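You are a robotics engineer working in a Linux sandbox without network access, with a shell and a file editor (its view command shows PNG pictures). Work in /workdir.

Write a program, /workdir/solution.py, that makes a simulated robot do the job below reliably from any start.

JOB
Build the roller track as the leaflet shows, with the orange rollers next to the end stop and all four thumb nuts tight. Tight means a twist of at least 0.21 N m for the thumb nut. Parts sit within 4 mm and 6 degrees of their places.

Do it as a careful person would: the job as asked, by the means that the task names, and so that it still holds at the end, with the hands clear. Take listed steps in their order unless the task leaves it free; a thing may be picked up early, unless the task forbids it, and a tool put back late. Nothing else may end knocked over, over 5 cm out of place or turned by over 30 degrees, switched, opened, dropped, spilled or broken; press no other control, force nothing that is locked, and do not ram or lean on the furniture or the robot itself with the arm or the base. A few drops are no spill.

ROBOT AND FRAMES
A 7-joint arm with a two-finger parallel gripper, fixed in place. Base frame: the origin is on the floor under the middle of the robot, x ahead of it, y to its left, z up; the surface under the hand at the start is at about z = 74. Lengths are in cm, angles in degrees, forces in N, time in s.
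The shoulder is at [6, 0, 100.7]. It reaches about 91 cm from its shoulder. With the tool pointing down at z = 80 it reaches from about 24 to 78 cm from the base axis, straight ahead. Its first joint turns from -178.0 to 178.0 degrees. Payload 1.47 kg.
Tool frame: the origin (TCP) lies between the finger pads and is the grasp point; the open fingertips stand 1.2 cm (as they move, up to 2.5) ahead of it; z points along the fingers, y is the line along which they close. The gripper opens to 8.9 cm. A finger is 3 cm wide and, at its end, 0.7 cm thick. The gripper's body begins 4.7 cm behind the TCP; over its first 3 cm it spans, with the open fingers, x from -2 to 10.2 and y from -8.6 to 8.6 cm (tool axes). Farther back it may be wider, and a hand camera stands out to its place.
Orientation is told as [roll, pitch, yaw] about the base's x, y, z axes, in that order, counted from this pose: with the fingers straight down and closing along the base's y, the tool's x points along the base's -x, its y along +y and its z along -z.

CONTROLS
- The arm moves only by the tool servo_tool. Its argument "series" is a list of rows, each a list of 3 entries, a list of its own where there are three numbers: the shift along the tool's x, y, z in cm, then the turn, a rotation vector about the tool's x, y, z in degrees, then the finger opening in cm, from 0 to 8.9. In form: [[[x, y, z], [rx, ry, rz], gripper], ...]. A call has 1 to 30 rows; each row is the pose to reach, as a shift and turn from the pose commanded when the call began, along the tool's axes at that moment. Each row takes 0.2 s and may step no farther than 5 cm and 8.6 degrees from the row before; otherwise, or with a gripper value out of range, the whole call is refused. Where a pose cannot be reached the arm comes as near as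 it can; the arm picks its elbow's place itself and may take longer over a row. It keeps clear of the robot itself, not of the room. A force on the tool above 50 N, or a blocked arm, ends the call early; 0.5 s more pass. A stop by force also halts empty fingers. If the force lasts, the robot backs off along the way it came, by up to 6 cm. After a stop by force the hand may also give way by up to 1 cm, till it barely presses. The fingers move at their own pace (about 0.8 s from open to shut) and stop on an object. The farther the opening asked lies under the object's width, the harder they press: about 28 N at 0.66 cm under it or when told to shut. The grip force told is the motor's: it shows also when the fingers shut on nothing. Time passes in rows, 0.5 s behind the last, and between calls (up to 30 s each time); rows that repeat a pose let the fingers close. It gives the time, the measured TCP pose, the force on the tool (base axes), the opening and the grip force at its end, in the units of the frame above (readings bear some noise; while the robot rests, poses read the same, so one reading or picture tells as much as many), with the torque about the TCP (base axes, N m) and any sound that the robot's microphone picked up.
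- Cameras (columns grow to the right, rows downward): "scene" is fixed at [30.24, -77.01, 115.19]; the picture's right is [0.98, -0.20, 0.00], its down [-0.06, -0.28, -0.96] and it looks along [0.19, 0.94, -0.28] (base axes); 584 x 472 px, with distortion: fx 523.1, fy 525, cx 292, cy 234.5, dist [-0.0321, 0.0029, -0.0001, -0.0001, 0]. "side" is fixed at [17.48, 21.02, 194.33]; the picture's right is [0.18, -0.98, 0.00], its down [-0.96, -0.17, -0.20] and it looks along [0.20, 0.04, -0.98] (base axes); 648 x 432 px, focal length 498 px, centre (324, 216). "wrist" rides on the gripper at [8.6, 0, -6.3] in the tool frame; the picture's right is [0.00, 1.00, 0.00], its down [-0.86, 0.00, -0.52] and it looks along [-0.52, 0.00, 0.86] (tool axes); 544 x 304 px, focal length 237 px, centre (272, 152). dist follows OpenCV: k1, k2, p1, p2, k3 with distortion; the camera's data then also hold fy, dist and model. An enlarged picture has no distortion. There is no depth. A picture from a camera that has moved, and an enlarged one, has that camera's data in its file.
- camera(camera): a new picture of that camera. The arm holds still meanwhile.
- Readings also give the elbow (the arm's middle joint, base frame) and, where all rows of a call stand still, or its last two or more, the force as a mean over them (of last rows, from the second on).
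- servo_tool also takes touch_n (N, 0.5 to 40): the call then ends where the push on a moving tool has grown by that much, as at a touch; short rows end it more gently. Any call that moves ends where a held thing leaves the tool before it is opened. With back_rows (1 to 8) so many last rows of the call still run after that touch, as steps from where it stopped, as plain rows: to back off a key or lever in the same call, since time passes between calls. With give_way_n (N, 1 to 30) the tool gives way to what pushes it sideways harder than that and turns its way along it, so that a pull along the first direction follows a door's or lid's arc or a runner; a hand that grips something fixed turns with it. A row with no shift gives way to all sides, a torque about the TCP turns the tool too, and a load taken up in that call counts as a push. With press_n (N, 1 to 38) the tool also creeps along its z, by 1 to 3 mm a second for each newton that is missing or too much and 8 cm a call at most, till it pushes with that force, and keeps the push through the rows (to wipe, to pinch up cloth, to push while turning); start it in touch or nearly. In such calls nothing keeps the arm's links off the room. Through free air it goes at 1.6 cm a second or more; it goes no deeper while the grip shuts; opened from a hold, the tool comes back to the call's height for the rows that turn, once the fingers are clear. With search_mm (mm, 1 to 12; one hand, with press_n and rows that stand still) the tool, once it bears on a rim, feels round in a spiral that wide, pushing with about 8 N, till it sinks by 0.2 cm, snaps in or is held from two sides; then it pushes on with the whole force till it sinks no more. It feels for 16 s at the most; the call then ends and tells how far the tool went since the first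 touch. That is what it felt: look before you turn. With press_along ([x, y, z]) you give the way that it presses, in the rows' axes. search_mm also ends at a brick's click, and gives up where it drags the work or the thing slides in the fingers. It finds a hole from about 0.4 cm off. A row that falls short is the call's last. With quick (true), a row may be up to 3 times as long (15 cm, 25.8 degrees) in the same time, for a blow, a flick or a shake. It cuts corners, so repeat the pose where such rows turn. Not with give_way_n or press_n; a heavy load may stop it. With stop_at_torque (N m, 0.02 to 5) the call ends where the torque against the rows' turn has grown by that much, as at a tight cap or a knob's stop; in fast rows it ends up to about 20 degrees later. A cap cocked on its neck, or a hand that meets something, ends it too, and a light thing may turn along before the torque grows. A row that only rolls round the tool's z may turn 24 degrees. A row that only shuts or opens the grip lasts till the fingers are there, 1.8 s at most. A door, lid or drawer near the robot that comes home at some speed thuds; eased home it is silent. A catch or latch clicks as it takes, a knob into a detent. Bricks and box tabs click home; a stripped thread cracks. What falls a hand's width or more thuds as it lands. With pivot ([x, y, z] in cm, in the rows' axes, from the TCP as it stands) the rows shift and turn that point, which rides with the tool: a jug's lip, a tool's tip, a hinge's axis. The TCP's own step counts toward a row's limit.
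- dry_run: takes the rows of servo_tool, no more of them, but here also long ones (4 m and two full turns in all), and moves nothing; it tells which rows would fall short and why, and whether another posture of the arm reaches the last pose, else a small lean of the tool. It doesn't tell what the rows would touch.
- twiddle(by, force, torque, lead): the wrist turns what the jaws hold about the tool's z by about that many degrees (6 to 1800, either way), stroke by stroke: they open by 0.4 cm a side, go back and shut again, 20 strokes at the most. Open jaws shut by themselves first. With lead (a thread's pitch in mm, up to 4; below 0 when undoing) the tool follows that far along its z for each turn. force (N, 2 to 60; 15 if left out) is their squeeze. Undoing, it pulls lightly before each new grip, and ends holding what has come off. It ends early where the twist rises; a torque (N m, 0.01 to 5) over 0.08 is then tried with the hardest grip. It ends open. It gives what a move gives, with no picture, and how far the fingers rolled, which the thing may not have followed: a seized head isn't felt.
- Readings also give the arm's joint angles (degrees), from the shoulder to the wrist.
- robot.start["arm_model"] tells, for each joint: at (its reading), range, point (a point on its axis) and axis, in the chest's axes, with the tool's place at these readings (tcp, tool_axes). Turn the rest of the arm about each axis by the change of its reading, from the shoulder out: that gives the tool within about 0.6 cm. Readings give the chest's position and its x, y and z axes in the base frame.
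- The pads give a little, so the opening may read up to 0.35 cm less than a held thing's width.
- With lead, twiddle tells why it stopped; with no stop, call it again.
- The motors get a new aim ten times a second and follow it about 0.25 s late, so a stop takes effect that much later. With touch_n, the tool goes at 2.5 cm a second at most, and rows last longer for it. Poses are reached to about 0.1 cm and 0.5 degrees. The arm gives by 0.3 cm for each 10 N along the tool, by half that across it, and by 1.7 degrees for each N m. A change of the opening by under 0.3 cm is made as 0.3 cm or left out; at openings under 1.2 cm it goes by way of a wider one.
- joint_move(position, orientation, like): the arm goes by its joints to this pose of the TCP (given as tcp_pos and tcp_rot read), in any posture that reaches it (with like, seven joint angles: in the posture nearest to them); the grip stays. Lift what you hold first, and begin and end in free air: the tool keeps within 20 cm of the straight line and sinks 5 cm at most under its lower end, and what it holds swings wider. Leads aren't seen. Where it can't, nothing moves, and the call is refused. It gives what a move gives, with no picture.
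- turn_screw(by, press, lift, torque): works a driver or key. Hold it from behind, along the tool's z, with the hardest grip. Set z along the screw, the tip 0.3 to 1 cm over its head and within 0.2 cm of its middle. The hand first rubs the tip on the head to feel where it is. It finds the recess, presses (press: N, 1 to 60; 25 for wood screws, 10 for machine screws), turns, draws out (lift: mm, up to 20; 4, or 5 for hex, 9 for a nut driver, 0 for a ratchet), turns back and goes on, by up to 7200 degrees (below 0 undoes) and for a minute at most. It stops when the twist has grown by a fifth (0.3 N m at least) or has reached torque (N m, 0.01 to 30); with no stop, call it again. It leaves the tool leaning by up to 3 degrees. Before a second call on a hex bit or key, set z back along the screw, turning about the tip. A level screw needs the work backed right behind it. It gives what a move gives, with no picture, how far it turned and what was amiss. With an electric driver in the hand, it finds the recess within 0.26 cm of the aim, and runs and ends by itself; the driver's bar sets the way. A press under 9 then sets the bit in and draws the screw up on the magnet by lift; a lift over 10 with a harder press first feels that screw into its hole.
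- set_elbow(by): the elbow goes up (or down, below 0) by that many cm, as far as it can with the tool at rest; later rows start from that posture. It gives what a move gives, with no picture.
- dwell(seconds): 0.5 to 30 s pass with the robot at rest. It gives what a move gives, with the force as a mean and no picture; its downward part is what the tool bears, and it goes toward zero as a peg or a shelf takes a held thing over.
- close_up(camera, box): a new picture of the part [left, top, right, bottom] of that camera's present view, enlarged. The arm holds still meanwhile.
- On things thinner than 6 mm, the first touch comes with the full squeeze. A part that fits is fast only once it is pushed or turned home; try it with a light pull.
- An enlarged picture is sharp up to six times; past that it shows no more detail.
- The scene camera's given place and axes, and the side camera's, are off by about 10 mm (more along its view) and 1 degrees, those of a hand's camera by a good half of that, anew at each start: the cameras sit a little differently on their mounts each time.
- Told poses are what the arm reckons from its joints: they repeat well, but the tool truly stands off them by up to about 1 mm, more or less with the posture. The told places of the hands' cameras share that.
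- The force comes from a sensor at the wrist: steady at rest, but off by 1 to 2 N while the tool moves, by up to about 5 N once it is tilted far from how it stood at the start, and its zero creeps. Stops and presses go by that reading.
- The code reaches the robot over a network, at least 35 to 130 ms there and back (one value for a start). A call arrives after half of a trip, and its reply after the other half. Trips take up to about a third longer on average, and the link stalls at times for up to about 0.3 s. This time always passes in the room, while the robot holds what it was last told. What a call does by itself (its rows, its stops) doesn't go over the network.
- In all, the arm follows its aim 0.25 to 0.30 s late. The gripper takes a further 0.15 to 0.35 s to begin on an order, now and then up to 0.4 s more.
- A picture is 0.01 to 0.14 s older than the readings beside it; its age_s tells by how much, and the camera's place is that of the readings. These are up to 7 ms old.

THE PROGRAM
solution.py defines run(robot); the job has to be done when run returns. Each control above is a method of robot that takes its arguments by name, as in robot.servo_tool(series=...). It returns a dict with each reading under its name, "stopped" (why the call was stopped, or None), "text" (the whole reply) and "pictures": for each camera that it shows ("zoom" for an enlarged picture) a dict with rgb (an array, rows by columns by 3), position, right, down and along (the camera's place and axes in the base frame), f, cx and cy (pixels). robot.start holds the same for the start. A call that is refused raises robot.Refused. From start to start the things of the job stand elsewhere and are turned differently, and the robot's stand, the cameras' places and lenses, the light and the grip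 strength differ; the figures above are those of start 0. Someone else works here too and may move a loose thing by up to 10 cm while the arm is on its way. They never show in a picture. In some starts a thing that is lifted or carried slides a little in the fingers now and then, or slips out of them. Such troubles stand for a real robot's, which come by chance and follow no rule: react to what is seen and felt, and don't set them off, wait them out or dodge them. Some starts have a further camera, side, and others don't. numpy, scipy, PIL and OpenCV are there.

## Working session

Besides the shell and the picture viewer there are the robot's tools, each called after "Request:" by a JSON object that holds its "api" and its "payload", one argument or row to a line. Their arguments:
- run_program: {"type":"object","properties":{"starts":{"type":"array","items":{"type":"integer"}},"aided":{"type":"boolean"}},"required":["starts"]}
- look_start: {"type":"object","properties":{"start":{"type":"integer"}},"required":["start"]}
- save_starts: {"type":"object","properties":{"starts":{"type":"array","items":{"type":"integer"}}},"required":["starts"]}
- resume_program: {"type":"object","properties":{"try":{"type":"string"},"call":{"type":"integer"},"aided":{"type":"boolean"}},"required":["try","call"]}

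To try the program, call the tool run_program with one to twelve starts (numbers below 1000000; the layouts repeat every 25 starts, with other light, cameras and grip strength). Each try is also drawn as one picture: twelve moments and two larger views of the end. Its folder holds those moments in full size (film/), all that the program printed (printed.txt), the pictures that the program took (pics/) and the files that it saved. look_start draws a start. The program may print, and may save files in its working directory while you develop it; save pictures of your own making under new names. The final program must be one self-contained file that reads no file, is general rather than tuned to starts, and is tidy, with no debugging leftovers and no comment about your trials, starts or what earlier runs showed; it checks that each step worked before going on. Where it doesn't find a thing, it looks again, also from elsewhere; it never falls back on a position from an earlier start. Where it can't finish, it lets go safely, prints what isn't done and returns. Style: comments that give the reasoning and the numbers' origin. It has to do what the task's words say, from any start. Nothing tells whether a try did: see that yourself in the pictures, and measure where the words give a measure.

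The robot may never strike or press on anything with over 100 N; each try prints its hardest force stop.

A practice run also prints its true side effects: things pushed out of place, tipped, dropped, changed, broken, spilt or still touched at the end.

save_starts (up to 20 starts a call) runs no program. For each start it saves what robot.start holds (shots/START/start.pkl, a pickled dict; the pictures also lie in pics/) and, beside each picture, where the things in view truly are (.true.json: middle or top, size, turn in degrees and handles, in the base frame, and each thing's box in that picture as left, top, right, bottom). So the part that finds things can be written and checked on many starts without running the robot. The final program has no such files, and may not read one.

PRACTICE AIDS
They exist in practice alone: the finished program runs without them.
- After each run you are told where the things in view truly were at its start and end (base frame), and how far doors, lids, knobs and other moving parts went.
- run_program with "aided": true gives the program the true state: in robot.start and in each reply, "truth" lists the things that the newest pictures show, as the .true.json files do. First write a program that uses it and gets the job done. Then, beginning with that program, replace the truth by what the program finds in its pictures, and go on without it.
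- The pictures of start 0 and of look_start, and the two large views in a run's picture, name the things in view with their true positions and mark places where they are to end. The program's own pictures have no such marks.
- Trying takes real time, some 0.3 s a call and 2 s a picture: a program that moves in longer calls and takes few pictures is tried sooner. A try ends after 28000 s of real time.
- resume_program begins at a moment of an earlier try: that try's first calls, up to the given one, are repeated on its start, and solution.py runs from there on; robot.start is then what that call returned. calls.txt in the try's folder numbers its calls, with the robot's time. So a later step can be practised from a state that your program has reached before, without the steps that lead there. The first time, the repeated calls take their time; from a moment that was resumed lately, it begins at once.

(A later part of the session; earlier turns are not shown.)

```bash
cd /workdir && cat src/c_vision.py
```

```text
# ---------------------------------------------------------------- seeing

class View:
    """An enlarged wrist picture (these have no distortion) and where it was taken."""

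    def __init__(self, picture, mount, tool_to_camera, opening):
        self.rgb = picture['rgb'].astype(np.float32)
        self.size = np.array(self.rgb.shape[1::-1])
        self.focal = picture['f']
        self.centre = np.array([picture['cx'], picture['cy']]) - 0.5  # told from the pixel's corner
        self.told = camera_pose(picture)
        self.tool = self.told @ inv(tool_to_camera)
        self.fingers = placed(self.tool, finger_boxes(opening))
        self.correct(mount)

    def correct(self, mount):
        self.pose = self.told @ mount
        self.eye = self.pose[:3, 3]

    def project(self, points):
        local = (points - self.eye) @ self.pose[:3, :3]
        return self.centre + self.focal * local[..., :2] / np.maximum(local[..., 2:], 0.1)

    def inside(self, pixels, margin=0):
        return ((pixels > margin) & (pixels < self.size - 1 - margin)).all(-1)

    def shows(self, points, screens=()):
        return self.inside(self.project(points), 8) & ~hidden(points, self.eye, self.fingers + list(screens))

    def edges(self, shape, pose, screens):
        """The shape's edge points in this picture: in its own frame, in pixels, the
        normals in the picture and the pixels per cm there."""
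        own, tangents = shape.edges(pose, self.eye, self.fingers + list(screens))
        points = apply(pose, own)
        pixels = self.project(points)
        way = unit(self.project(apply(pose, own + 0.01 * tangents)) - pixels)
        scale = self.focal / np.maximum((points - self.eye) @ self.pose[:3, 2], 0.1)
        keep = self.inside(pixels, 4)
        return own[keep], pixels[keep], way[keep, ::-1] * [1, -1], scale[keep]

    def layers(self, shape):
        """The picture in which a shape's edges are sought.  Bright steel has strong highlights
        and a faint outline, but it stands out from the wood by having no tint."""
        if not shape.shiny:
            return self.rgb
        tint = (self.rgb[..., 0] - self.rgb[..., 2]) / (self.rgb.max(2) + 20)
        return np.dstack([0.5 * self.rgb, 300 * tint]).astype(np.float32)

    def nearest_edges(self, layers, pixels, normals, span):
        """The sharpest change of colour along each normal, nearer ones preferred, and
        whether it stands out from the grain (about 1 level a pixel)."""
        steps = np.arange(-span - 2, span + 2.1, 0.5)
        at = (pixels[:, None] + steps[:, None] * normals[:, None]).astype(np.float32)
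        along = (normals[:, None, ::-1] * [1, -1]).astype(np.float32)
        profile = sum(cv2.remap(layers, at + k * along, None, cv2.INTER_LINEAR,
                                borderMode=cv2.BORDER_REPLICATE) for k in (-1.5, 0, 1.5)) / 3
        slope = 2 * norm(gaussian_filter1d(profile, 2, axis=1, order=1, mode='nearest'), axis=2)
        peak = (slope >= np.roll(slope, 1, 1)) & (slope > np.roll(slope, -1, 1)) & (abs(steps) <= span)
        merit = peak * np.sqrt(slope) * np.exp(-(steps / span) ** 2)
        best, row = np.clip(merit.argmax(1), 1, len(steps) - 2), np.arange(len(pixels))
        a, b, c = slope[row, best - 1], slope[row, best], slope[row, best + 1]
        offset = steps[best] + 0.25 * np.clip((a - c) / np.minimum(a - 2 * b + c, -1e-6), -1, 1)
        return pixels + offset[:, None] * normals, peak[row, best] & (b > 2.5)


def camera_pose(picture):
    axes = np.array([picture['right'], picture['down'], picture['along']], float).T
    return frame(picture['position'], Rotation.from_matrix(axes).as_matrix())


class Matches:
    """Edge points of a shape paired with the edges found near them in one view."""

    def __init__(self, view, shape, pose, span, screens=()):
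        own, pixels, normals, scale = view.edges(shape, pose, screens)
        self.view, self.expected, found = view, len(own), np.zeros(len(own), bool)
        if len(own):
            pixels, found = view.nearest_edges(view.layers(shape), pixels, normals, max(2.5, span * np.median(scale)))
        self.own, self.pixels, self.normals, self.scale = own[found], pixels[found], normals[found], scale[found]

    def misses(self, pose):
        """How far, in cm, the model's edges lie from those found."""
        return ((self.view.project(apply(pose, self.own)) - self.pixels) * self.normals).sum(1) / self.scale


def varied(pose, axes, change):
    """The pose after a shift along and a turn about the given axes (six numbers)."""
    return frame(pose[:3, 3] + axes @ change[:3], rot(axes @ change[3:]) @ pose[:3, :3])


def search(shape, pose, views, spans, axes=np.eye(3), screens=(), step=0.12):
    """The pose on a grid (within +-spans) whose edges lie best on the pictures' edges."""
    lever = np.radians(max(shape.half.max() * 0.7, 2.0))
    counts = np.ceil(np.array(spans) * np.repeat([1, lever], 3) / step).astype(int)
    ranges = [np.linspace(-s, s, 2 * n + 1) for s, n in zip(spans, counts)]
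    shifts, turns = (np.array(list(itertools.product(*r))) for r in (ranges[:3], ranges[3:]))
    score = np.zeros((len(turns), len(shifts)))
    for view in views:
        own, _, normals, scale = view.edges(shape, pose, screens)
        if len(own) < 5:
            continue
        shrink = min(1.0, 1.5 / (step * np.median(scale)))  # a grid step becomes 1.5 pixels
        small = cv2.resize(view.layers(shape), None, fx=shrink, fy=shrink, interpolation=cv2.INTER_AREA)
        small = cv2.GaussianBlur(small, (0, 0), 0.7)
        dx, dy = (cv2.Sobel(small, -1, *order) / 8 for order in ((1, 0), (0, 1)))
        # Edge strength across 12 directions, levelled so that a faint edge counts too.
        strength = np.stack([norm(dx * np.cos(a) + dy * np.sin(a), axis=2) for a in np.arange(12) * np.pi / 12])
        strength = np.pad(strength / (strength + 8), ((0, 0), (1, 1), (1, 1)), constant_values=0.2)
        direction = np.round(np.arctan2(normals[:, 1], normals[:, 0]) * 12 / np.pi).astype(int) % 12
        for k, turn in enumerate(turns):
            points = apply(varied(pose, axes, np.r_[0, 0, 0, turn]), own) + (shifts @ axes.T)[:, None]
            at = np.clip((view.project(points) + 0.5) * shrink + 1, 0, np.array(strength.shape[:0:-1]) - 1).astype(int)
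            score[k] += strength[direction, at[..., 1], at[..., 0]].sum(1)
    # Where the pictures cannot tell, the pose stays as it was.
    score *= 1 - 0.01 * norm(shifts, axis=1) - 0.01 * lever * norm(turns, axis=1)[:, None]
    if not score.any():
        return pose
    k, j = np.unravel_index(score.argmax(), score.shape)
    return varied(pose, axes, np.r_[shifts[j], turns[k]])


def refine(shape, pose, views, leeway, axes=np.eye(3), screens=()):
    """Fits the edges to a fraction of a pixel.  `leeway` tells how far each of the six
    freedoms may plausibly be off (0: not at all).  Gives the pose and the share of its
    edge points that were found where it puts them."""
    leeway, first = np.array(leeway, float), pose
    free = np.eye(6)[leeway > 0] * leeway
    change, blur = np.zeros(len(free)), 0.09 if shape.shiny else 0.04
    for span in np.array([0.16, 0.08, 0.03]) + blur:
        matches = [Matches(view, shape, pose, span, screens) for view in views]

        def misses(values):
            trial = varied(first, axes, values @ free)
            return np.concatenate([m.misses(trial) for m in matches] + [0.03 * values])

        change = least_squares(misses, change, loss='cauchy', f_scale=span / 3, max_nfev=15).x
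        pose = varied(first, axes, change @ free)
    good = sum((abs(m.misses(pose)) < np.maximum(blur, 0.9 / m.scale)).sum() for m in matches)
    return pose, good / max(sum(m.expected for m in matches), 25)


def reconcile(sightings, plate):
    """A first guess at the plate and the mount, from where each view saw the plate."""
    marks = skin([box(-15, 15, -8, 8, 0, 1)], 15)

    def unpack(values):
        return varied(plate, np.eye(3), np.r_[values[6:9], 0, 0, values[9]]), frame(values[:3], rot(values[3:6]))

    def misses(values):
        trial, mount = unpack(values)
        return np.concatenate([apply(told @ mount @ seen - trial, marks).ravel() for told, seen in sightings]
                              + [0.03 * values[:6]])

    return unpack(least_squares(misses, np.zeros(10), loss='soft_l1', f_scale=0.05).x)


def calibrate(views, plate, mount):
    """Solves for the camera's true mount and the level plate's pose together."""
    def unpack(values):
        new_mount = mount @ frame(values[:3], rot(values[3:6]))
        for view in views:
            view.correct(new_mount)
        return varied(plate, np.eye(3), np.r_[values[6:9], 0, 0, values[9]]), new_mount

    def misses(values):
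        trial = unpack(values)[0]
        return np.concatenate([m.misses(trial) for m in matches] + [0.03 * values[:6]])

    unpack(np.zeros(10))
    for span in (0.3, 0.15, 0.08):
        matches = [Matches(view, PLATE, plate, span) for view in views]
        solution = least_squares(misses, np.zeros(10), loss='cauchy', f_scale=span / 3, max_nfev=20)
        plate, mount = unpack(solution.x)
    return plate, mount, np.median(abs(solution.fun))


def to_hsv(rgb):
    return cv2.split(cv2.cvtColor(rgb.astype(np.float32), cv2.COLOR_RGB2HSV))


def colour_mask(view, name):
    """Where the picture has a part's colour.  The bench's wood serves as a grey card: in a
    light that makes the plate's arrow white, its red, green and blue are 0.5, 0.39 and 0.3."""
    rgb = cv2.GaussianBlur(view.rgb, (0, 0), 0.8) / 255
    hue, saturation, _ = to_hsv(rgb)
    wood = (abs(hue - 30) < 13) & (abs(saturation - 0.42) < 0.2)
    if wood.mean() > 0.03:
        rgb = rgb * [0.5, 0.39, 0.3] / np.median(rgb[wood], axis=0)
    hue, saturation, value = to_hsv(rgb)
    masks = {'rail': (abs(hue - 220) < 20) & (saturation > 0.3),
             'bar': (abs(hue - 44) < 8) & (saturation > 0.55),
             'orange roller': (abs(hue - 16) < 6) & (saturation > 0.6),
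             'end stop': (abs(wrap(hue)) < 9) & (saturation > 0.45),
             'steel roller': (saturation < 0.22) & (value > 0.3),
             'sleeve': (saturation < 0.22) & (value > 0.58),
             'nut': (saturation < 0.22) & (value < 0.4)}
    return masks[name].astype(np.float32)


CELL = 0.2  # of the maps seen from above


class Map:
    """The views' colour masks laid onto a level plane, as if seen from straight above."""

    def __init__(self, views, low, high):
        self.views, self.low = views, np.array(low[:2], float)
        self.grid = np.stack(np.meshgrid(*[np.arange(a, b, CELL) for a, b in zip(low[:2], high[:2])]), -1)

    def of(self, name, height):
        points = np.dstack([self.grid, np.full(self.grid.shape[:2], height)])
        total, weights = np.zeros((2, *self.grid.shape[:2]), np.float32)
        for view in self.views:
            pixels = view.project(points)
            weight = view.inside(pixels) * (unit(view.eye - points)[..., 2] ** 6)  # steep views count most
            free = np.ones(view.rgb.shape[:2], np.float32)
            for finger in view.fingers:
                cv2.fillConvexPoly(free, cv2.convexHull(view.project(skin([finger], 9)).astype(np.int32)), 0)
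            pixels = pixels.astype(np.float32)
            weight *= cv2.remap(free, pixels, None, cv2.INTER_NEAREST)
            total += weight * cv2.remap(colour_mask(view, name), pixels, None, cv2.INTER_LINEAR)
            weights += weight
        return total / np.maximum(weights, 1e-6)

    def peaks(self, image, length, width, bore, count):
        """Places and headings at which a patch of this size (a ring, given a bore) is
        filled and its surroundings are not."""
        reach = int(np.hypot(length, width) / 2 / CELL) + 6
        u, v = np.meshgrid(*[np.arange(-reach, reach + 1) * CELL] * 2)
        best, heading = np.full(image.shape, -1.0), np.zeros(image.shape)
        for angle in [0] if bore else np.arange(0, 180, max(2.5, 40 / max(length, width))):
            c, s = np.cos(np.radians(angle)), np.sin(np.radians(angle))
            if bore:
                out = np.maximum(np.hypot(u, v) - width / 2, bore - np.hypot(u, v))
            else:
                out = np.maximum(abs(c * u + s * v) - length / 2, abs(c * v - s * u) - width / 2)
            inner, outer = out < -0.1, (out > 0.2) & (out < 0.9)
            score = cv2.filter2D(image, -1, (inner / inner.sum() - outer / outer.sum()).astype(np.float32),
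                                 borderType=cv2.BORDER_REPLICATE)
            heading[score > best] = angle
            best = np.maximum(best, score)
        found = []
        while len(found) < count and best.max() > 0.4:
            at = np.unravel_index(best.argmax(), best.shape)
            found.append((self.grid[at], heading[at], best[at]))
            local = (self.grid - self.grid[at]) @ rot(Z * heading[at])[:2, :2]
            best[(abs(local) < [0.9 * length, 0.9 * width]).all(-1)] = -1
        return found


def find_plate(views, bench):
    """The plate's pose by its white arrow, or None."""
    for view in views:
        plan = Map([view], view.eye - 70, view.eye + 70)
        count, labels = cv2.connectedComponents((plan.of('sleeve', bench + PLATE_THICKNESS) > 0.5).astype(np.uint8))
        for label in np.flatnonzero(abs(np.bincount(labels.ravel()) * CELL ** 2 - 42) < 16):  # the arrow's area
            points = plan.grid[labels == label]
            middle = points.mean(0)
            way = np.linalg.svd(points - middle, full_matrices=False)[2][0]
            along, across = (points - middle) @ way, (points - middle) @ [-way[1], way[0]]
            if abs(np.ptp(along) - 19.5) > 3 or abs(np.ptp(across) - 5.2) > 1.5:
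                continue
            way *= np.sign(along[abs(across) > 1.5].mean())  # the barbs lie towards the head
            # The arrow's centre of area lies 1.5 behind the plate's middle.
            pose = frame([*(middle + 1.5 * way), bench + PLATE_THICKNESS], rot(Z * bearing(way)))
            pose, quality = match_plate([view], pose)
            if quality > 0.45:
                return pose
    return None


def match_plate(views, pose):
    """The plate as these views alone show it, whatever the mount's error."""
    pose = search(PLATE, pose, views, (2.1, 2.1, 1.5, 0, 0, 2), step=0.3)
    pose = search(PLATE, pose, views, (0.3, 0.3, 0.45, 0, 0, 0.6), step=0.15)
    return refine(PLATE, pose, views, (1, 1, 1, 1, 1, 1))


class Part:
    def __init__(self, name, pose):
        self.name, self.pose = name, pose
        self.fitted = False  # whether it is in its place on the track

    @property
    def shape(self):
        if self.name in ROLLERS and not self.fitted:
            return ON_WOOD[self.name]
        return TOPPLED_NUT if self.name == 'nut' and not self.upright else SHAPES[self.name]

    @property
    def upright(self):
        return self.pose[2, 2] > 0.5

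    @property
    def round(self):
        """Whether it looks the same from all sides."""
        return self.name in RINGS and abs(self.pose[2, 2]) > 0.5

    @property
    def posture(self):
        """Its axes with the heading taken out, and the height of its middle as it rests so."""
        axes = rot(Z * (90 - bearing(self.pose[:3, 1]))) @ self.pose[:3, :3]
        return frame(Z * (abs(axes[2]) @ self.shape.half), axes)

    @property
    def place(self):
        return self.pose[:3, 3]

    def boxes(self, pose=None):
        if self.name in ROLLERS:  # four slats make an octagon
            own = [(frame(axes=rot(X * 45 * k)), np.array([7.35, 1.3, 0.5])) for k in range(4)]
            own.append(box(-9.3, 9.3, -0.25, 0.25, -0.25, 0.25))
        else:
            own = [(frame(), self.shape.half)]
        return placed(self.pose if pose is None else pose, own)
```

```bash
cd /workdir && cat src/d_arm.py src/e_bench.py
```

```text
# ---------------------------------------------------------------- moving

LEAST_SPARE = 0.3  # of the arm's reach; stretched further, it no longer follows its rows


class Arm:
    """The arm in base-frame poses.  Rows count from the commanded pose, so that is kept."""

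    def __init__(self, robot):
        self.robot, self.reading = robot, robot.start
        self.model = {key: np.array(value) for key, value in robot.start['arm_model'].items()}
        self.chest = frame(robot.start['chest position'], np.array(robot.start['chest axes']).T)
        self.rest = frame(self.model['tcp'], Rotation.from_matrix(self.model['tool_axes'].T).as_matrix())
        self.shoulder = apply(self.chest, self.model['point'][1])
        self.aim = self.chest @ self.rest
        self.opening = min(8.9, self.width)
        self.tool_to_camera = inv(self.aim) @ camera_pose(robot.start['pictures']['wrist'])
        self.mount = np.eye(4)  # from the camera's told pose to its true one

    @property
    def pose(self):
        turn = Rotation.from_euler('xyz', self.reading['tcp_rot'], degrees=True).as_matrix()
        return frame(self.reading['tcp_pos'], turn @ np.diag([-1.0, 1, -1]))

    @property
    def width(self):
        return self.reading['gripper_width']

    @property
    def force(self):
        return np.array(self.reading['force'])

    @property
    def moment(self):
        return np.array(self.reading['moment'])

    def outward(self, place):
        return bearing(place - self.shoulder)

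    def swing(self, pose):
        """The camera's heading, counted from straight away from the robot.  The last joint
        ends 175 degrees either way from there."""
        return wrap(bearing(pose[:3, 0]) - self.outward(pose[:3, 3]))

    def joints_for(self, pose):
        """Joint angles with the elbow up and over the line to the hand, or None."""
        goal = inv(self.chest) @ pose
        joints = np.array([self.outward(pose[:3, 3]), 20, 0, 90, 0, 65, -self.swing(pose)])
        for _ in range(40):
            chain, axes, pivots = np.eye(4), [], []
            turns = Rotation.from_rotvec(self.model['axis'] * (joints - self.model['at'])[:, None], degrees=True)
            for axis, pivot, turn in zip(self.model['axis'], self.model['point'], turns.as_matrix()):
                axes.append(chain[:3, :3] @ axis)
                pivots.append(apply(chain, pivot))
                chain = chain @ frame(pivot - turn @ pivot, turn)
            tool = chain @ self.rest
            error = np.r_[(goal - tool)[:3, 3] / 30, np.radians(rotvec(goal[:3, :3] @ tool[:3, :3].T))]
            if norm(error) < 1e-3:
                low, high = self.model['range'].T
                return joints if ((joints > low + 5) & (joints < high - 5)).all() else None
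            jacobian = np.c_[np.cross(axes, tool[:3, 3] - pivots) / 30, axes].T
            step = jacobian.T @ np.linalg.solve(jacobian @ jacobian.T + 0.002 * np.eye(6), error)
            joints = joints + np.degrees(step) * min(1, 0.4 / norm(step))
        return None

    def spare(self, pose):
        """How much farther the arm could stretch.  By the arm's model, upper arm and forearm
        make 64.88, and the wrist lies 24.68 up the tool's axis and 7.6 beside it."""
        way = pose[:3, 3] - 24.68 * pose[:3, 2] - self.shoulder
        along = way @ pose[:3, 2]
        return 64.88 - np.hypot(along, np.sqrt(way @ way - along ** 2) - 7.6)

    def reaches(self, pose, spare=1.0):
        """Whether the pose has reach to spare and keeps the wrist bent (straight, it is singular)."""
        if self.spare(pose) < spare or abs(self.swing(pose)) > 140:
            return False
        joints = self.joints_for(pose)
        return joints is not None and joints[5] > 22

    def within(self, pose):
        """The pose, drawn in towards the robot if it is out of reach."""
        while self.spare(pose) < LEAST_SPARE and norm((pose[:3, 3] - self.shoulder)[:2]) > 20:
            pose = shifted(pose, -0.1 * rot(Z * self.outward(pose[:3, 3]))[:, 0])
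        return pose

    def between(self, start, end, step):
        """Poses along a straight line; the hand turns the way that its last joint allows."""
        turn = wrap(self.outward(end[:3, 3]) - self.outward(start[:3, 3])) + self.swing(end) - self.swing(start)
        lean = rotvec(start[:3, :3].T @ rot(-Z * turn) @ end[:3, :3])
        way = end[:3, 3] - start[:3, 3]
        count = int(np.ceil(max(norm(way) / step, (abs(turn) + norm(lean)) / min(8.0, 2.5 * step), 1e-6)))
        return [frame(start[:3, 3] + way * k, rot(Z * turn * k) @ start[:3, :3] @ rot(lean * k))
                for k in np.arange(1, count + 1) / count]

    def path(self, goals, step):
        return [pose for a, b in zip([self.aim, *goals], goals) for pose in self.between(a, b, step)]

    def follow(self, poses, **options):
        """Runs through the poses, one a row.  Tells why it stopped early, if it did."""
        while poses:
            rows = []
            for pose in poses[:30]:
                change = inv(self.aim) @ pose
                rows.append([change[:3, 3].tolist(), rotvec(change[:3, :3]).tolist(), float(self.opening)])
                if norm(rows[-1][1]) > 160:
                    break
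            self.reading = self.robot.servo_tool(series=rows, **options)
            if self.reading['stopped']:
                self.aim = self.pose
                return self.reading['stopped']
            self.aim, poses = poses[len(rows) - 1], poses[len(rows):]
        return None

    def move(self, *goals, step=3.5, **options):
        """Through free air and to rest: the last pose is held while the arm catches up."""
        for _ in range(2):
            stopped = self.follow(self.path(goals, step) + [goals[-1]] * 3, **options)
            if stopped:
                raise Trouble(stopped)
            # Stops and presses shift the commanded pose; at rest the readings show where it is.
            distance, angle = gap(self.pose, goals[-1])
            if distance < 0.25 and angle < 1.5:
                error = inv(self.aim) @ self.pose
                self.aim = self.aim @ frame(0.6 * error[:3, 3], rot(0.6 * rotvec(error[:3, :3])))
                return
            self.aim, goals = self.pose, goals[-1:]
        if distance > 0.6 or angle > 3:
            raise Trouble('the arm fell short')

    def feel(self, force, **options):
        """Presses straight down with this force."""
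        down = (-Z @ self.aim[:3, :3]).tolist()
        stopped = self.follow([self.aim] * 5, press_n=force, press_along=down, **options)
        self.aim = self.pose
        return stopped

    def grip(self, opening):
        self.opening = opening
        self.follow([self.aim] * 4)

    def let_go(self, opening):
        """Opens the fingers and backs them off along their length."""
        self.grip(min(opening, 8.9))
        self.move(*[self.within(self.aim @ frame(-back * Z)) for back in (2, 4)], step=1.5)

    @property
    def twist(self):
        """How far the upper arm is turned from its plain posture.  Rows let this creep, until
        the arm would meet the body or a joint its end."""
        return abs(self.reading['joint angles'][2])

    def raise_elbow(self):
        if self.twist > 25:
            self.reading = self.robot.set_elbow(by=30)

    def unwind(self, pose):
        """To a pose high in free air, with the joints in their plain posture."""
        turn = Rotation.from_matrix(pose[:3, :3] @ np.diag([-1.0, 1, -1])).as_euler('xyz', degrees=True)
        self.reading = self.robot.joint_move(position=pose[:3, 3].tolist(), orientation=turn.tolist(),
                                             like=self.joints_for(pose).tolist())
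        self.aim = pose
        self.move(pose)

    def facing(self, target, distance, swing=0, pitch=31):
        """A tool pose from which the camera looks at the target (at pitch 31, straight down).
        Where that is out of reach, the hand leans outwards or inwards as far as it has to."""
        away = self.outward(target)
        for lean in sorted(range(-60, 61, 4), key=abs):
            axes = rot(-lean * rot(Z * away)[:, 1]) @ tool_axes(away + swing, pitch)
            pose = frame(target - axes @ (self.tool_to_camera[:3, 3] + distance * self.tool_to_camera[:3, 2]), axes)
            if self.reaches(pose):
                return pose
        raise Trouble('no viewpoint within reach')

    def picture(self, left, top, right, bottom):
        reply = self.robot.close_up(camera='wrist', box=[float(v) for v in (left, top, right, bottom)])
        return View(reply['pictures']['zoom'], self.mount, self.tool_to_camera, self.width)

    def overview(self, tiles=1):
        """All that the camera sees; in more tiles it shows more detail."""
        size = np.array(self.robot.start['pictures']['wrist']['rgb'].shape[1::-1])
        tile = size * min(1, 1.04 / tiles)  # tiles overlap a little
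        corners = itertools.product(*np.linspace((0, 0), size - tile, tiles).T)
        return [self.picture(*corner, *(corner + tile)) for corner in corners]

    def close_up(self, boxes):
        """A picture just large enough for as much of the boxes as is in sight."""
        whole = View(self.robot.start['pictures']['wrist'], self.mount, self.tool_to_camera, self.width)
        whole.told = self.pose @ self.tool_to_camera
        whole.correct(self.mount)
        pixels = np.clip(whole.project(skin(boxes, 3)), 0, whole.size)
        half = whole.size * np.clip((np.ptp(pixels, axis=0) / whole.size).max() + 0.03, 1 / 5, 1) / 2
        middle = np.clip((pixels.min(0) + pixels.max(0)) / 2, half, whole.size - half)
        return self.picture(*(middle - half), *(middle + half))


# ---------------------------------------------------------------- knowing the bench

# For each part: length, width and bore of the patch of colour that it shows from above.
PATCHES = {'rail': (33, 2.0, 0), 'bar': (33, 2.2, 0), 'end stop': (12, 1.6, 0),
           'steel roller': (14.5, 2.7, 0), 'orange roller': (14.5, 2.7, 0),
           'sleeve': (2.0, 2.0, 0.3), 'nut': (3.0, 3.0, 0.3)}
# A ring that slips from the fingers may topple: by what angle, and the patch that it then shows.
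TOPPLED = {'sleeve': [(90, (3.0, 2.0, 0))],
           'nut': [(180, (3.0, 3.0, 0.8)), (90, (1.2, 2.9, 0)), (-90, (1.2, 2.9, 0))]}
BENCH_TOP = box(-60, 60, -27.5, 30, -4, -PLATE_THICKNESS)  # around the plate, as far as parts may lie
LEAFLET_BOX = frame(axes=LEAN) @ frame((0, 8.5, 16)), np.array([22.5, 10, 16])  # with its prop and a margin
PLATE_BOXES = [box(-17, 17, -10, 10, -PLATE_THICKNESS, 0),
               *[box(x - 0.4, x + 0.4, y - 0.4, y + 0.4, 0, STUD_HEIGHT) for x, y in STUDS],
               *[box(13.5, 16.5, 4.0 * side, 6.7 * side, 0, 2.6) for side in (-1, 1)]]  # the stop's brackets
TRAY = box(-6.7, 6.7, -2.7, 2.7, -ROLLER_RADIUS - TRAY_THICKNESS, -ROLLER_RADIUS)  # under each roller


class Bench:
    """Where the plate and the parts are."""

    def __init__(self, arm):
        self.arm = arm
        self.level = 74.0  # as told; the calibration measures it
        self.plate = None
        self.site = None  # the plate's first pose: the bench is counted from there
        self.leaflet = None
        self.seats = []
        self.parts = []
        self.grooves = []  # the places of the rollers' tray

    def local(self, points):
        return apply(inv(self.site), points)

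    def loose(self, name):
        return [part for part in self.parts if part.name == name and not part.fitted]

    def missing(self, *names):
        """How many parts (of these kinds) are not accounted for."""
        return sum(COUNTS[name] - sum(part.name == name for part in self.parts) for name in names or COUNTS)

    def obstacles(self, without=None):
        tray = [piece for groove in self.grooves for piece in placed(groove, [TRAY])]
        return (placed(self.site, [BENCH_TOP]) + placed(self.leaflet, [LEAFLET_BOX]) + placed(self.plate, PLATE_BOXES)
                + tray + [piece for part in self.parts if part is not without for piece in part.boxes()])

    def free_places(self, part):
        """Where a part can be laid down with room around it, those in easiest reach first."""
        if part.name in ROLLERS:  # anywhere but in the tray it would roll off
            poses, room = self.grooves, 0.5
            things = [piece for other in self.parts for piece in other.boxes()]
        else:
            poses = [self.site @ frame((x, y, -PLATE_THICKNESS), rot(Z * turn)) @ part.posture
                     for x in range(-42, 43, 3) for y in range(-23, 2, 3)
                     for turn in range(0, 180 if part.upright else 360, 90)]
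            poses = [pose for pose in poses if self.local(apply(pose, skin(part.boxes(np.eye(4)), 99)))[:, 1].min() > -25]
            things, room = self.obstacles()[1:], 2.5
        poses = sorted(poses, key=lambda pose: abs(norm((pose[:3, 3] - self.arm.shoulder)[:2]) - 50))
        return [pose for pose in poses if clearances(skin(part.boxes(pose), 1.5), things, room).min() >= room]

    def locate_plate(self):
        arm = self.arm
        arm.opening = 0.8  # nearly shut, the fingers hide least
        arm.move(shifted(arm.aim, Z * max(2, self.level + 42 - arm.aim[2, 3])))
        for k, heading in enumerate((10, -30, 50, -70, 90, 30, -10, -50, 70)):
            target = np.r_[(arm.shoulder + 52 * rot(Z * heading)[:, 0])[:2], self.level]
            (arm.move if k else arm.unwind)(arm.facing(target, 52))
            plate = find_plate(arm.overview(), self.level)
            if plate is not None:
                return self.calibrate(frame([*plate[:2, 3], self.level + PLATE_THICKNESS],
                                            rot(Z * bearing(plate[:3, 0]))))
        raise Trouble('the base plate is not to be seen')

    def calibrate(self, plate):
        """The plate is seen from eight sides; only the true mount makes all views agree."""
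        arm, views, sightings = self.arm, [], []
        for along, distance, swing, pitch in ((-14, 36, 0, 25), (4, 34, 100, 28), (-4, 27, 70, 0),
                                              (-10, 26, 0, 0), (10, 26, 0, 0), (4, 27, -70, 0),
                                              (-4, 34, -100, 28), (14, 36, 0, 25)):
            arm.move(arm.facing(apply(plate, along * X), distance, swing, pitch))
            pair = [arm.close_up(placed(plate, [box(0, x, -11, 11, 0, 3)])) for x in (-18, 18)]
            seen, quality = match_plate(pair, plate)
            if quality > 0.45:
                views += pair
                sightings.append((pair[0].told, inv(pair[0].pose) @ seen))
        if len(sightings) < 5:
            raise Trouble('the base plate was not seen well enough')
        self.plate, arm.mount, miss = calibrate(views, *reconcile(sightings, plate))
        self.level = self.plate[2, 3] - PLATE_THICKNESS
        if miss > 0.06:  # twice what a good calibration leaves
            raise Trouble('the views of the base plate disagree')
        self.site, self.seats = self.plate, leaflet_steps(self.plate)

    def locate_leaflet(self, views):
        pose, axes = self.site @ frame((0, 19, -PLATE_THICKNESS)), self.site[:3, :3]
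        pose = search(LEAFLET, pose, views, (14, 8, 0, 0, 0, 16), axes, step=0.4)
        pose, quality = refine(LEAFLET, pose, views, (1, 1, 0, 0, 0, 1))
        if quality < 0.3:
            raise Trouble('the leaflet is not to be seen')
        self.leaflet = pose

    def see_track(self, views, screens=(), anywhere=False):
        """The plate's pose, measured with all that is fitted to it, and how far that puts the
        studs from where they were (inf if the views don't show the track)."""
        track, pose = Shape(PLATE.half, (0, 0, 0)), self.plate
        track.include(PLATE, np.eye(4))
        for part in self.parts:
            if part.fitted:
                track.include(part.shape, inv(self.plate) @ part.pose)
        if anywhere:
            pose = search(track, pose, views, (12, 12, 0, 0, 0, 30), screens=screens, step=0.6)
        pose = search(track, pose, views, (0.75, 0.75, 0, 0, 0, 1.5), screens=screens, step=0.15)
        pose, quality = refine(track, pose, views, (1, 1, 0, 0, 0, 1), screens=screens)
        moved = norm(apply(pose - self.plate, [(x, y, 0) for x, y in STUDS]), axis=1).max()
        return pose, moved if quality > 0.4 else np.inf

    def move_track(self, pose):
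        for thing in self.seats + [part for part in self.parts if part.fitted]:
            thing.pose = pose @ inv(self.plate) @ thing.pose
        self.plate = pose

    def recognise(self, views):
        """Brings the loose parts up to date: those in sight are checked, missing ones sought."""
        for part in [part for part in self.parts if not part.fitted]:
            if self.in_sight(part, views, self.obstacles(part)) and self.measure(part, views)[1] < part.shape.enough:
                self.parts.remove(part)
        corners = apply(self.site, skin([BENCH_TOP], 999))
        plan = Map(views, corners.min(0), corners.max(0))
        for name in filter(self.missing, SHAPES):
            found = [(colour + self.examine(part, views), part) for colour, part in self.candidates(name, plan)]
            for merit, part in sorted(found, key=lambda entry: -entry[0]):
                if merit > 1.05 and self.missing(name) and self.vacant(part):  # true parts reach 1.2
                    self.parts.append(part)
        for part in self.loose('steel roller') + self.loose('orange roller'):
            if (part.place[2] - ROLLER_RADIUS > self.level + TRAY_THICKNESS / 2
                    and all(gap(part.pose, groove)[0] > 2 for groove in self.grooves)):
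                self.grooves.append(part.pose)

    def bases(self, name, place):
        """How high over the bench a loose part may rest there.  Rollers come in a tray."""
        if (abs(apply(inv(self.plate), [*place, 0])[:2]) < PLATE.half[:2]).all():
            return [PLATE_THICKNESS]
        if name not in ROLLERS:
            return [0]
        in_tray = len(self.grooves) < len(SLOTS) or any(norm(place - groove[:2, 3]) < 2 for groove in self.grooves)
        return [TRAY_THICKNESS] if in_tray else [0, TRAY_THICKNESS]

    def candidates(self, name, plan):
        """The patches that have a part's colour and size: how well (0 to 1), and the part there."""
        for angle, patch in [(0, PATCHES[name]), *TOPPLED.get(name, ())]:
            posture = Part(name, frame(axes=rot(Y * angle))).posture
            outline = TRAY_THICKNESS + ROLLER_RADIUS if name in ROLLERS else posture[2, 3] * (1 if angle % 180 else 2)
            for place, heading, colour in plan.peaks(plan.of(name, self.level + outline), *patch, COUNTS[name] + 6):
                for base in self.bases(name, place):
                    yield colour, Part(name, frame([*place, self.level + base], rot(Z * heading)) @ posture)

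    def examine(self, part, views):
        """Fits a candidate's edges.  Tells the share that was found, or 0 if it can't be the part."""
        if not self.vacant(part):
            return 0
        spans = (0.6, 0.6, 0, 0, 0, 0 if part.round else 15) if part.name in RINGS else (1.5, 0.9, 0, 0, 0, 3)
        part.pose = search(part.shape, part.pose, views, spans, rot(Z * (bearing(part.pose[:3, 1]) - 90)), step=0.15)
        part.pose, quality = self.measure(part, views)
        return quality * (quality > part.shape.enough and self.in_sight(part, views))

    def in_sight(self, part, views, screens=()):
        """Whether both ends of a part show; else nothing tells where it lies along its length."""
        ends = apply(part.pose, part.shape.half * np.array([[1, 0, 1], [-1, 0, 1]]))
        return np.any([view.shows(ends, screens) for view in views], axis=0).all()

    def vacant(self, part):
        """Whether a part can lie there: on the bench, and not inside something known."""
        x, y, _ = self.local(part.place)
        things = self.obstacles(part)[1:]
        return abs(x) < 60 and -27.5 < y < 30 and clearances(part.place[None], things).min() > 0.5

    def measure(self, part, views):
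        leeway = (1, 1, 0, 0, 0, 0 if part.round else 2)
        return refine(part.shape, part.pose, views, leeway, screens=self.obstacles(part)[1:])
```

```bash
cd /workdir && cat src/f_plan.py src/z_main.py tmp/x0.py tmp/dev.py
```

```text
# ---------------------------------------------------------------- choosing a grasp

PINCH = 0.9  # held no deeper than this, a rail or bar can rock between the fingertips
# For each part: its width between the pads; how far over its middle the fingers' depth is
# counted from; the depths to try, best first; and how far from its middle it may be held.
GRIPS = {'rail': (2.0, RAIL_HEIGHT / 2, (2.4, PINCH), 4), 'bar': (2.2, BAR_HEIGHT / 2, (1.35, PINCH), 4),
         'end stop': (1.6, STOP_HEIGHT / 2, (1.9,), 2),
         'steel roller': (2.7, 0, (0.85, 0.6, 0.4), 6), 'orange roller': (2.7, 0, (0.85, 0.6, 0.4), 6),
         'sleeve': (2.0, SLEEVE_HEIGHT / 2, (2.0,), 0), 'nut': (2.9, NUT_HEIGHT / 2, (1.3,), 0)}
LONG = ('rail', 'bar')  # these go onto two studs at once
THREAD_LENGTH, THREAD_PLAY = 1.75, 0.21  # a stud's threaded end, and the play of a hole on it
FREE_TILT = 2.0  # what the play on the plain shank allows a rail
NUT_OPENING = 3.8
QUARTER_TURN = (54, -36)  # the hand's pitch before and after; at -39 the camera meets the bench
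TIP_GAP = 0.2  # between the bench and fingertips that go as deep as they can


class Seat:
    """A place for a part, and how far above it the part is clear of everything."""

    def __init__(self, name, pose, rise):
        self.name, self.pose, self.rise = name, pose, rise
        self.part = None
        self.twist = 0.0  # what a nut in it has been seen to bear


class Grasp:
    """`hold` is the part's pose in the tool frame; `start` and `end` are its poses when it is
    taken and let go, as the hand sees them (a round part looks the same from many sides)."""

    def __init__(self, part, seat, hold, start, end, opening):
        self.part, self.seat, self.hold, self.start, self.end = part, seat, hold, start, end
        self.opening, self.width = opening, GRIPS[part.name][0]
        self.taken = None  # the tool's pose at the grip
        self.bias, self.quality = np.eye(4), 0.8  # of the camera's first sight of it in the fingers


def holds(name):
    """The ways to hold a part, plainest first: (cost, hold, depth).  A pitch keeps the pads flat on it."""
    width, anchor, depths, farthest = GRIPS[name]
    ways = []
    for pitch, offset, depth in itertools.product(range(-40, 41, 5), range(-farthest, farthest + 1, 2), depths):
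        axes = tool_axes(0, pitch)
        past = (depth - 1.6 * abs(axes[2, 0])) / -axes[2, 2]  # the pad's lower corner is at that depth
        tool = frame([offset, 0, anchor] - (fingertip(width) - past) * axes[:, 2], axes)
        if past > -0.3 + 0.6 * (name not in ROLLERS):
            ways.append((abs(pitch) / 20 + abs(offset) / 3 + 0.7 * depths.index(depth), inv(tool), depth))
    return sorted(ways, key=lambda way: way[0])


def toppled_holds(part):
    """The same for a toppled ring, which is only carried: from straight above."""
    tcp = Z * (TIP_GAP + fingertip(GRIPS[part.name][0]))
    return [(0, inv(frame(tcp, tool_axes(heading))) @ part.posture, 0) for heading in (0, 180)]


def likenesses(name, pose):
    """The poses in which a part would look just the same, and how awkward each is."""
    turns = range(0, 360, 15) if name in RINGS else (0, 180)
    rolls = sorted(range(-30, 31, 5), key=abs) if name in ROLLERS else (0,)
    return [(abs(roll) / 15, pose @ frame(axes=rot(Z * turn) @ rot(X * roll))) for roll in rolls for turn in turns]


def hand_skin(opening):
    return np.vstack([skin(finger_boxes(opening), 0.8), HAND_SKIN])


class Planner:
    def __init__(self, arm, bench):
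        self.arm, self.bench = arm, bench
        self.shunned = []  # tool poses at which something went wrong

    def rocked(self, name, pose, hold, tilt, play):
        """The tool pose with the hand tipped about a rail's or bar's length.  The part tips
        along as far as its play on the studs allows; for the rest it rocks in the fingers."""
        half, along = SHAPES[name].half[2], self.bench.plate[:3, 0]
        engaged = np.clip(self.bench.plate[2, 3] + STUD_HEIGHT - pose[2, 3] + half, 0, 2 * half)
        allowed = min(tilt, np.degrees(np.arctan2(play, engaged)))
        part = turned(pose, along * allowed, pose[:3, 3] + Z * (engaged / 2 - half))
        return turned(part @ inv(hold), along * (tilt - allowed), apply(part, Z * (half - PINCH / 2)))

    def tool_for(self, name, pose, hold):
        """The tool pose that has a part at this pose, and the tilt that this takes where the
        far studs lie beyond the upright hand's reach."""
        if name not in LONG:
            return pose @ inv(hold), 0
        for tilt in np.arange(0, 25, 0.25):
            tool = self.rocked(name, pose, hold, tilt, THREAD_PLAY)
            if self.arm.spare(tool) > LEAST_SPARE + np.clip((tilt - FREE_TILT) / 3, 0, 1):  # rocking takes some room
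                break
        return tool, tilt

    def strain(self, tools, hand, obstacles):
        """How awkward it is to be at these poses; inf if the arm can't or the hand would touch."""
        if min(map(self.arm.spare, tools)) < LEAST_SPARE or not self.arm.reaches(tools[0], LEAST_SPARE):
            return np.inf
        room = np.ones(len(obstacles))
        for tool in tools:
            room = np.minimum(room, clearances(apply(tool, hand), obstacles))
            if room.min() < 0.12:
                return np.inf
        return (4 * (np.maximum(0.6 - room, 0) ** 2).sum() + (self.arm.swing(tools[0]) / 130) ** 4
                + max(0, 1 - self.arm.spare(tools[0]))
                + sum(1.5 for pose in self.shunned if np.less(gap(pose, tools[0]), (6, 20)).all()))

    def blindness(self, tool, name, pose, obstacles):
        """The share of a part's top that is hidden from the camera just before and after the grip."""
        eye = apply(tool @ frame(-4 * Z), self.arm.tool_to_camera[:3, 3])
        marks = apply(pose, Z * SHAPES[name].half[2] + 0.7 * np.array([X, -X, Y, -Y]))
        return hidden(marks, eye, obstacles).mean()

    def stance(self, seat, hold, opening, obstacles, most_tilt, limit):
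        """The cheapest way to have the hand at a seat, back out and lift: (cost, part's pose)."""
        hand, best = hand_skin(opening), None
        ways = likenesses(seat.name, seat.pose)
        for cost, alike in sorted(ways, key=lambda way: way[0] + abs(self.arm.swing(way[1] @ inv(hold))) / 1000):
            if cost >= limit:
                break
            tools, tilts = zip(*[self.tool_for(seat.name if most_tilt else None, shifted(alike, Z * up), hold)
                                 for up in (0, 1.2, seat.rise + 0.7)])
            if tilts[-1] <= most_tilt:
                backs = [tools[0] @ frame(-back * Z) for back in (1.2, 4)]
                if most_tilt:  # once it is off a fitted part, the hand may draw in
                    backs[1] = self.arm.within(backs[1])
                cost += min(tilts[-1], 4) / 2 + self.strain([*tools, *backs], hand, obstacles)
                if cost < limit:
                    cost += 4 * self.blindness(tools[0], seat.name, alike, obstacles)
                if cost < limit:
                    limit, best = cost, alike
        return (np.inf, None) if best is None else (limit, best)

    def grasp(self, part, seat, on_track=True, limit=10.0):
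        """The best grasp for bringing the part to the seat, or None."""
        obstacles, width, best = self.bench.obstacles(part), GRIPS[part.name][0], None
        for cost, hold, depth in holds(part.name) if part.upright else toppled_holds(part):
            if cost >= limit:
                break
            most_tilt = on_track * (20 if depth == PINCH else FREE_TILT)
            placing, end = self.stance(seat, hold, width + 0.6, obstacles, most_tilt, limit - cost)
            for extra, opening in ((0, width + 1.2), (0.4, width + 0.6)) if end is not None else ():
                total = cost + placing + extra
                taking, start = self.stance(Seat(part.name, part.pose, 3.3), hold, opening, obstacles, 0, limit - total)
                if start is not None:
                    limit = total + taking
                    best = Grasp(part, seat, hold, start, end, opening)
        return best

    def quarter_turn(self, part, pose):
        """The best grasp for turning a ring that lies like this a quarter turn towards upright,
        on the spot and about the line between the pads; or None."""
        obstacles, width, best, limit = self.bench.obstacles(part), GRIPS[part.name][0], None, 8.0
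        hand, shut = hand_skin(width + 1.2), hand_skin(width)
        for _, start in likenesses(part.name, pose):
            before, after = (tool_axes(bearing(start[:3, 1]) - 90, pitch) for pitch in QUARTER_TURN)
            turn = after @ before.T
            axes = turn @ start[:3, :3]
            if abs(start[2, 1]) > 0.1 or (part.name == 'nut' and axes[2, 2] < start[2, 2]):
                continue
            # The TCP's place follows from the fingertips just clearing the bench both times.  Ending
            # 0.5 high lets the pads reach that much further, across the ring's middle.
            heights = abs(np.array([start[2, :3], axes[2]])) @ part.shape.half + [0, 0.5]
            end = frame(start[:3, 3] + Z * (heights[1] - heights[0]), axes)
            rises = TIP_GAP - heights - [(shut @ tool[2]).min() for tool in (before, after)]
            hold = inv(frame(start[:3, 3] + np.linalg.solve([Z, turn[2], before[:, 1]], [*rises, 0]), before)) @ start
            cost = sum(self.strain([tool, tool @ frame(-4 * Z)], hand, obstacles)
                       for tool in (start @ inv(hold), end @ inv(hold)))
            if cost < limit:
                limit, best = cost, Grasp(part, Seat(part.name, end, 2.0), hold, start, end, width + 1.2)
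        return best

    def errand(self, part):
        """A grasp that leaves a part nearer, clear of its neighbours or nearer to upright."""
        grasp = None if part.upright else self.quarter_turn(part, part.pose)
        places = (pose for pose in self.bench.free_places(part) if part.upright or self.quarter_turn(part, pose))
        grasps = (self.grasp(part, Seat(part.name, pose, 2.0), on_track=False, limit=14) for pose in places)
        return grasp or next(filter(None, itertools.islice(grasps, 6)), None)

    def stroke(self, seat):
        """Tool poses 4 degrees apart that turn a seated nut clockwise by up to 152 degrees.
        At a far stud the hand leans, so it has to swing about the stud, not its own axis."""
        obstacles, hand = self.bench.obstacles(seat.part), hand_skin(NUT_OPENING)
        away = self.arm.outward(seat.pose[:3, 3])
        for halves, (_, hold, _) in itertools.product(((76, 60, 44), (28, 16)), holds('nut')):
            for half, middle in itertools.product(halves, (0, 20, -20, 40, -40)):
                tools = [frame(seat.pose[:3, 3], rot(Z * (away + middle - turn))) @ inv(hold)
                         for turn in range(-half, half + 1, 4)]
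                if all(self.strain([tool, shifted(tool, Z), shifted(tool, Z) @ frame(-3 * Z)], hand, obstacles) < 2.5
                       for tool in tools[::-2]):
                    return tools
        raise Trouble('there is no room to turn the nut')


def leaflet_steps(plate):
    """The seats in the leaflet's order; of each kind the far ones come first."""
    def seat(name, x, y, height, rise=None, turn=0):
        half = SHAPES[name].half[2]
        return Seat(name, plate @ frame((x, y, height), rot(Z * turn)), rise or STUD_HEIGHT - height + half)

    sleeves, bars = RAIL_HEIGHT + SLEEVE_HEIGHT / 2, RAIL_HEIGHT + SLEEVE_HEIGHT + BAR_HEIGHT / 2
    return [*[seat('rail', 0, y, RAIL_HEIGHT / 2) for y in (STUD_Y, -STUD_Y)],
            *[seat('steel roller' if k < 4 else 'orange roller', x, 0, ROLLER_AXIS_HEIGHT,
                   RAIL_HEIGHT - ROLLER_AXIS_HEIGHT + ROLLER_RADIUS, 90) for k, x in enumerate(SLOTS)],
            seat('end stop', STUD_X, 0, STOP_HEIGHT / 2, 2.6, 90),
            *[seat('sleeve', x, y, sleeves) for x, y in STUDS],
            *[seat('bar', 0, y, bars) for y in (STUD_Y, -STUD_Y)],
            *[seat('nut', x, y, bars + (BAR_HEIGHT + NUT_HEIGHT) / 2) for x, y in STUDS]]


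def run(robot):
    Job(robot).run()
def run(robot):
    guarded(fresh(robot).run)

# ================= development harness
import pickle, time, os, traceback
np.set_printoptions(suppress=True, precision=2, linewidth=200)
NAMES={'slotted side rail':'rail','guide bar':'bar','steel roller':'steel roller','brake roller':'orange roller','spacer sleeve':'sleeve','end stop':'end stop','thumb nut':'nut'}
import builtins
LOG = open('log.txt', 'w')
def log(*a): builtins.print(*a, file=LOG, flush=True)
def say(*a): log('SAY', *a); builtins.print(*a)
def print(*a): say(f'[{SPY[0].n+BASE[0]}]', *a)
class Spy:
    def __init__(s, robot):
        s.r = robot; s.start = robot.start; s.Refused = robot.Refused; s.n = 0; s.truth = None; s.job = None; s.t = 0
    def __getattr__(s, k):
        f = getattr(s.r, k)
        def call(**kw):
            r = f(**kw); s.n += 1
            if r.get('truth') is not None: s.truth = r['truth']
            if 'tcp_pos' in r:
                s.t = r['time_s']
                P = s.job.bench.plate if s.job else None
                p = np.array(r['tcp_pos']) if P is None else apply(inv(P), r['tcp_pos'])
                o = {a: b for a, b in kw.items() if a not in ('series','position','orientation','like','press_along')}
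                extra = [l.split('; the commanded')[0] for l in r['text'].split('\n') if not l.startswith('joints allow') and l.split(':')[0] not in ('time_s','mean force','tcp_pos','tcp_rot','force','moment','gripper_width','grip_force','joint angles','elbow','chest position','chest axes')]
                log(f"  #{s.n+BASE[0]} t{s.t:.0f} {k[:5]} {len(kw.get('series', []))} {o or ''} p{p} F{r['force']} M{r['moment']} w{r['gripper_width']} g{r['grip_force']} J{np.round(r['joint angles']).astype(int).tolist()}", '|'.join(extra)[:260])
                if 'heard' in r['text']: say(f'[{s.n+BASE[0]}]', [l for l in extra if 'heard' in l])
            return r
        return call
def pv(pose): return f'{pose[:3,3]} {rotvec(pose[:3,:3])}'
def overlay(tag, shape, pose, view):
    im = view.rgb.astype(np.uint8).copy()
    im = cv2.resize(im, None, fx=1.5, fy=1.5)
    for p in view.edges(shape, pose, [])[1]: cv2.circle(im, tuple(((p + 0.5) * 1.5).astype(int)), 1, (0, 255, 0), -1)
    cv2.imwrite(f'ov_{SPY[0].n+BASE[0]:04d}_{tag}.jpg', im[..., ::-1])
def wrapm(cls, name, after=None, before=None):
    f = getattr(cls, name)
    def g(self, *a, **k):
        if before: before(self, *a, **k)
        t = time.process_time()
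        r = f(self, *a, **k)
        CPU[0] = time.process_time() - t
        if after: after(self, r, *a, **k)
        return r
    setattr(cls, name, g)
SPY = [None]; LAST = [None]; CPU = [0]; BASE = [0]
wrapm(Arm, 'close_up', lambda s, r, *a: LAST.__setitem__(0, r))
def true_of(name, place):
    T = [t for t in (SPY[0].truth or []) if NAMES.get(t['name']) == name]
    if not T: return ''
    t = min(T, key=lambda t: norm(np.array(t['centre']) - place))
    return f"TRUE{np.array(t['centre']) - place} yaw{t['yaw']} tilt{t['tilt']}" if norm(np.array(t['centre']) - place) < 3 or name != 'nut' else ''
def _insp(s, r):
    g = s.held; d = inv(g.hold) @ r[0] @ g.bias
    log('INSPECT', g.part.name, pv(d), f'q{r[1]:.2f}', true_of(g.part.name, (LAST[0].tool @ g.hold)[:3,3]))
    overlay('hand', SHAPES[g.part.name], LAST[0].tool @ r[0], LAST[0])
wrapm(Job, 'sight_in_hand', _insp)
def _meas(s, r, part, views, rise=0, **k):
    if len(views) == 1:
        log('MEASURE', part.name, 'fitted' if part.fitted else 'loose', pv(inv(part.pose) @ r[0]), f'q{r[1]:.2f}', true_of(part.name, part.place))
        overlay('seat' if part.fitted else 'hover', part.shape, r[0], views[0])
wrapm(Bench, 'measure', _meas)
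wrapm(Bench, 'recognise', lambda s, r, v: log('RECOGNISE', len(s.parts), f'cpu{CPU[0]:.1f}'))
wrapm(Job, 'lower', lambda s, r, seat, lowest: log('LOWER', f'h{s.height():.2f}', (inv(s.held.end) @ s.arm.pose @ s.held.hold)[:2,3]))
def _plan(s, g, part, *a, **k):
    if g is None: log('PLAN', part.name, 'NONE', f'cpu{CPU[0]:.1f}'); return
    t = inv(g.hold); a = s.arm
    log(f"PLAN {part.name} at {s.bench.local(part.place)} p{np.degrees(np.arcsin(t[2,0])):.0f} tip{apply(t,[0,0,2.5])} r{np.degrees(np.arcsin(g.start[2,1])):.0f}/{np.degrees(np.arcsin(g.end[2,1])):.0f} sw{a.swing(g.start@t):.0f}/{a.swing(g.end@t):.0f} o{g.opening} cpu{CPU[0]:.1f}")
wrapm(Planner, 'grasp', _plan)
wrapm(Planner, 'errand', lambda s, g, part: log('ERRAND', part.name, g and (g.start[2,2].round(1), g.end[2,2].round(1), s.bench.local(g.start[:3,3]), s.bench.local(g.end[:3,3])), f'cpu{CPU[0]:.1f}'))
wrapm(Planner, 'stroke', lambda s, r, seat: log('STROKE', 4*(len(r)-1), f'p{np.degrees(np.arcsin(r[0][2,0])):.0f} sw{s.arm.swing(r[0]):.0f} cpu{CPU[0]:.1f}'))
def _complete(s, seat):
    log('====', seat.name, s.bench.local(seat.pose[:3,3])); save(s)
wrapm(Job, 'complete', None, _complete)
def save(job):
    r = job.arm.robot
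    st = {k: v for k, v in r.start.items() if k != 'truth'}
    b = job.bench
    d = dict(leaflet=b.leaflet, site=b.site, start=st, arm={k: v for k, v in job.arm.__dict__.items() if k != 'robot'}, plate=b.plate, level=b.level, grooves=b.grooves,
             parts=[{k: v for k, v in p.__dict__.items() if k != 'shape'} for p in b.parts])
    pickle.dump(d, open(f'state_{r.n + BASE[0]}.pkl', 'wb')); log('STATE', r.n + BASE[0])
def load(robot, path):
    d = pickle.load(open(path, 'rb')); BASE[0] = int(path.split('_')[-1][:-4])
    spy = Spy(robot); spy.start = d['start']; job = Job(spy); spy.job = job; SPY[0] = spy
    job.arm.__dict__.update(d['arm']); b = job.bench; b.plate, b.level = d['plate'], d['level']
    b.grooves = d['grooves'] if 'grooves' in d else [shifted(t[0], Z*1.75) for t in d['tray']]
    for p in d['parts']:
        b.parts.append(Part(p['name'], p['pose'])); b.parts[-1].__dict__.update(p)
    b.site = d.get('site', b.plate); b.leaflet = d.get('leaflet', b.site @ frame((0, 19, -0.8))); job.seats = b.seats = leaflet_steps(b.plate)
    for seat in job.seats:
        for p in b.parts:
            if p.fitted and p.name == seat.name and norm(p.place - seat.pose[:3,3]) < 1.2: seat.part = p
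    return job
def guarded(f):
    try: f()
    except Exception as e: say('FAILED', repr(e)); log(traceback.format_exc())
def fresh(robot):
    spy = Spy(robot); job = Job(spy); spy.job = job; SPY[0] = spy
    return job
wrapm(Job, 'hook', lambda s, r, seat, tilt: (log('HOOK', tilt, f'h{s.height():.2f}'),))
def _tight(s, r, seat): log('TIGHT', s.bench.local(seat.pose[:3,3]))
wrapm(Job, 'pull_tight', _tight)

_refine = refine
LASTFIT = [None]
def refine(shape, pose, views, leeway, *a, **k):
    r = _refine(shape, pose, views, leeway, *a, **k); LASTFIT[0] = shape, r, views
    return r
def _track(s, r, views, screens=(), anywhere=False):
    shape, (pose, q), _ = LASTFIT[0]; P = s.plate
    log('TRACK', 'wide' * anywhere, pv(inv(P) @ pose), f'q{q:.2f} max{min(r[1], 99):.2f} cpu{CPU[0]:.1f}')
    if r[1] > 0.25: overlay('track', shape, pose, views[0])
wrapm(Bench, 'see_track', _track)
wrapm(Bench, 'move_track', lambda s, r, pose: log('MOVED'))
wrapm(Bench, 'locate_leaflet', lambda s, r, v: log('LEAFLET', pv(inv(s.site) @ s.leaflet), LASTFIT[0][1][1]))
_check = Job.check
def check(s, seat):
    part = seat.part
    try: return _check(s, seat)
    finally:
        shape, (pose, q), views = LASTFIT[0]
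        log('MEASURE', part.name, 'fitted', pv(inv(part.pose) @ pose), f'q{q:.2f}', len(views), true_of(part.name, part.place))
        overlay('seat', shape, pose, views[0])
Job.check = check
```

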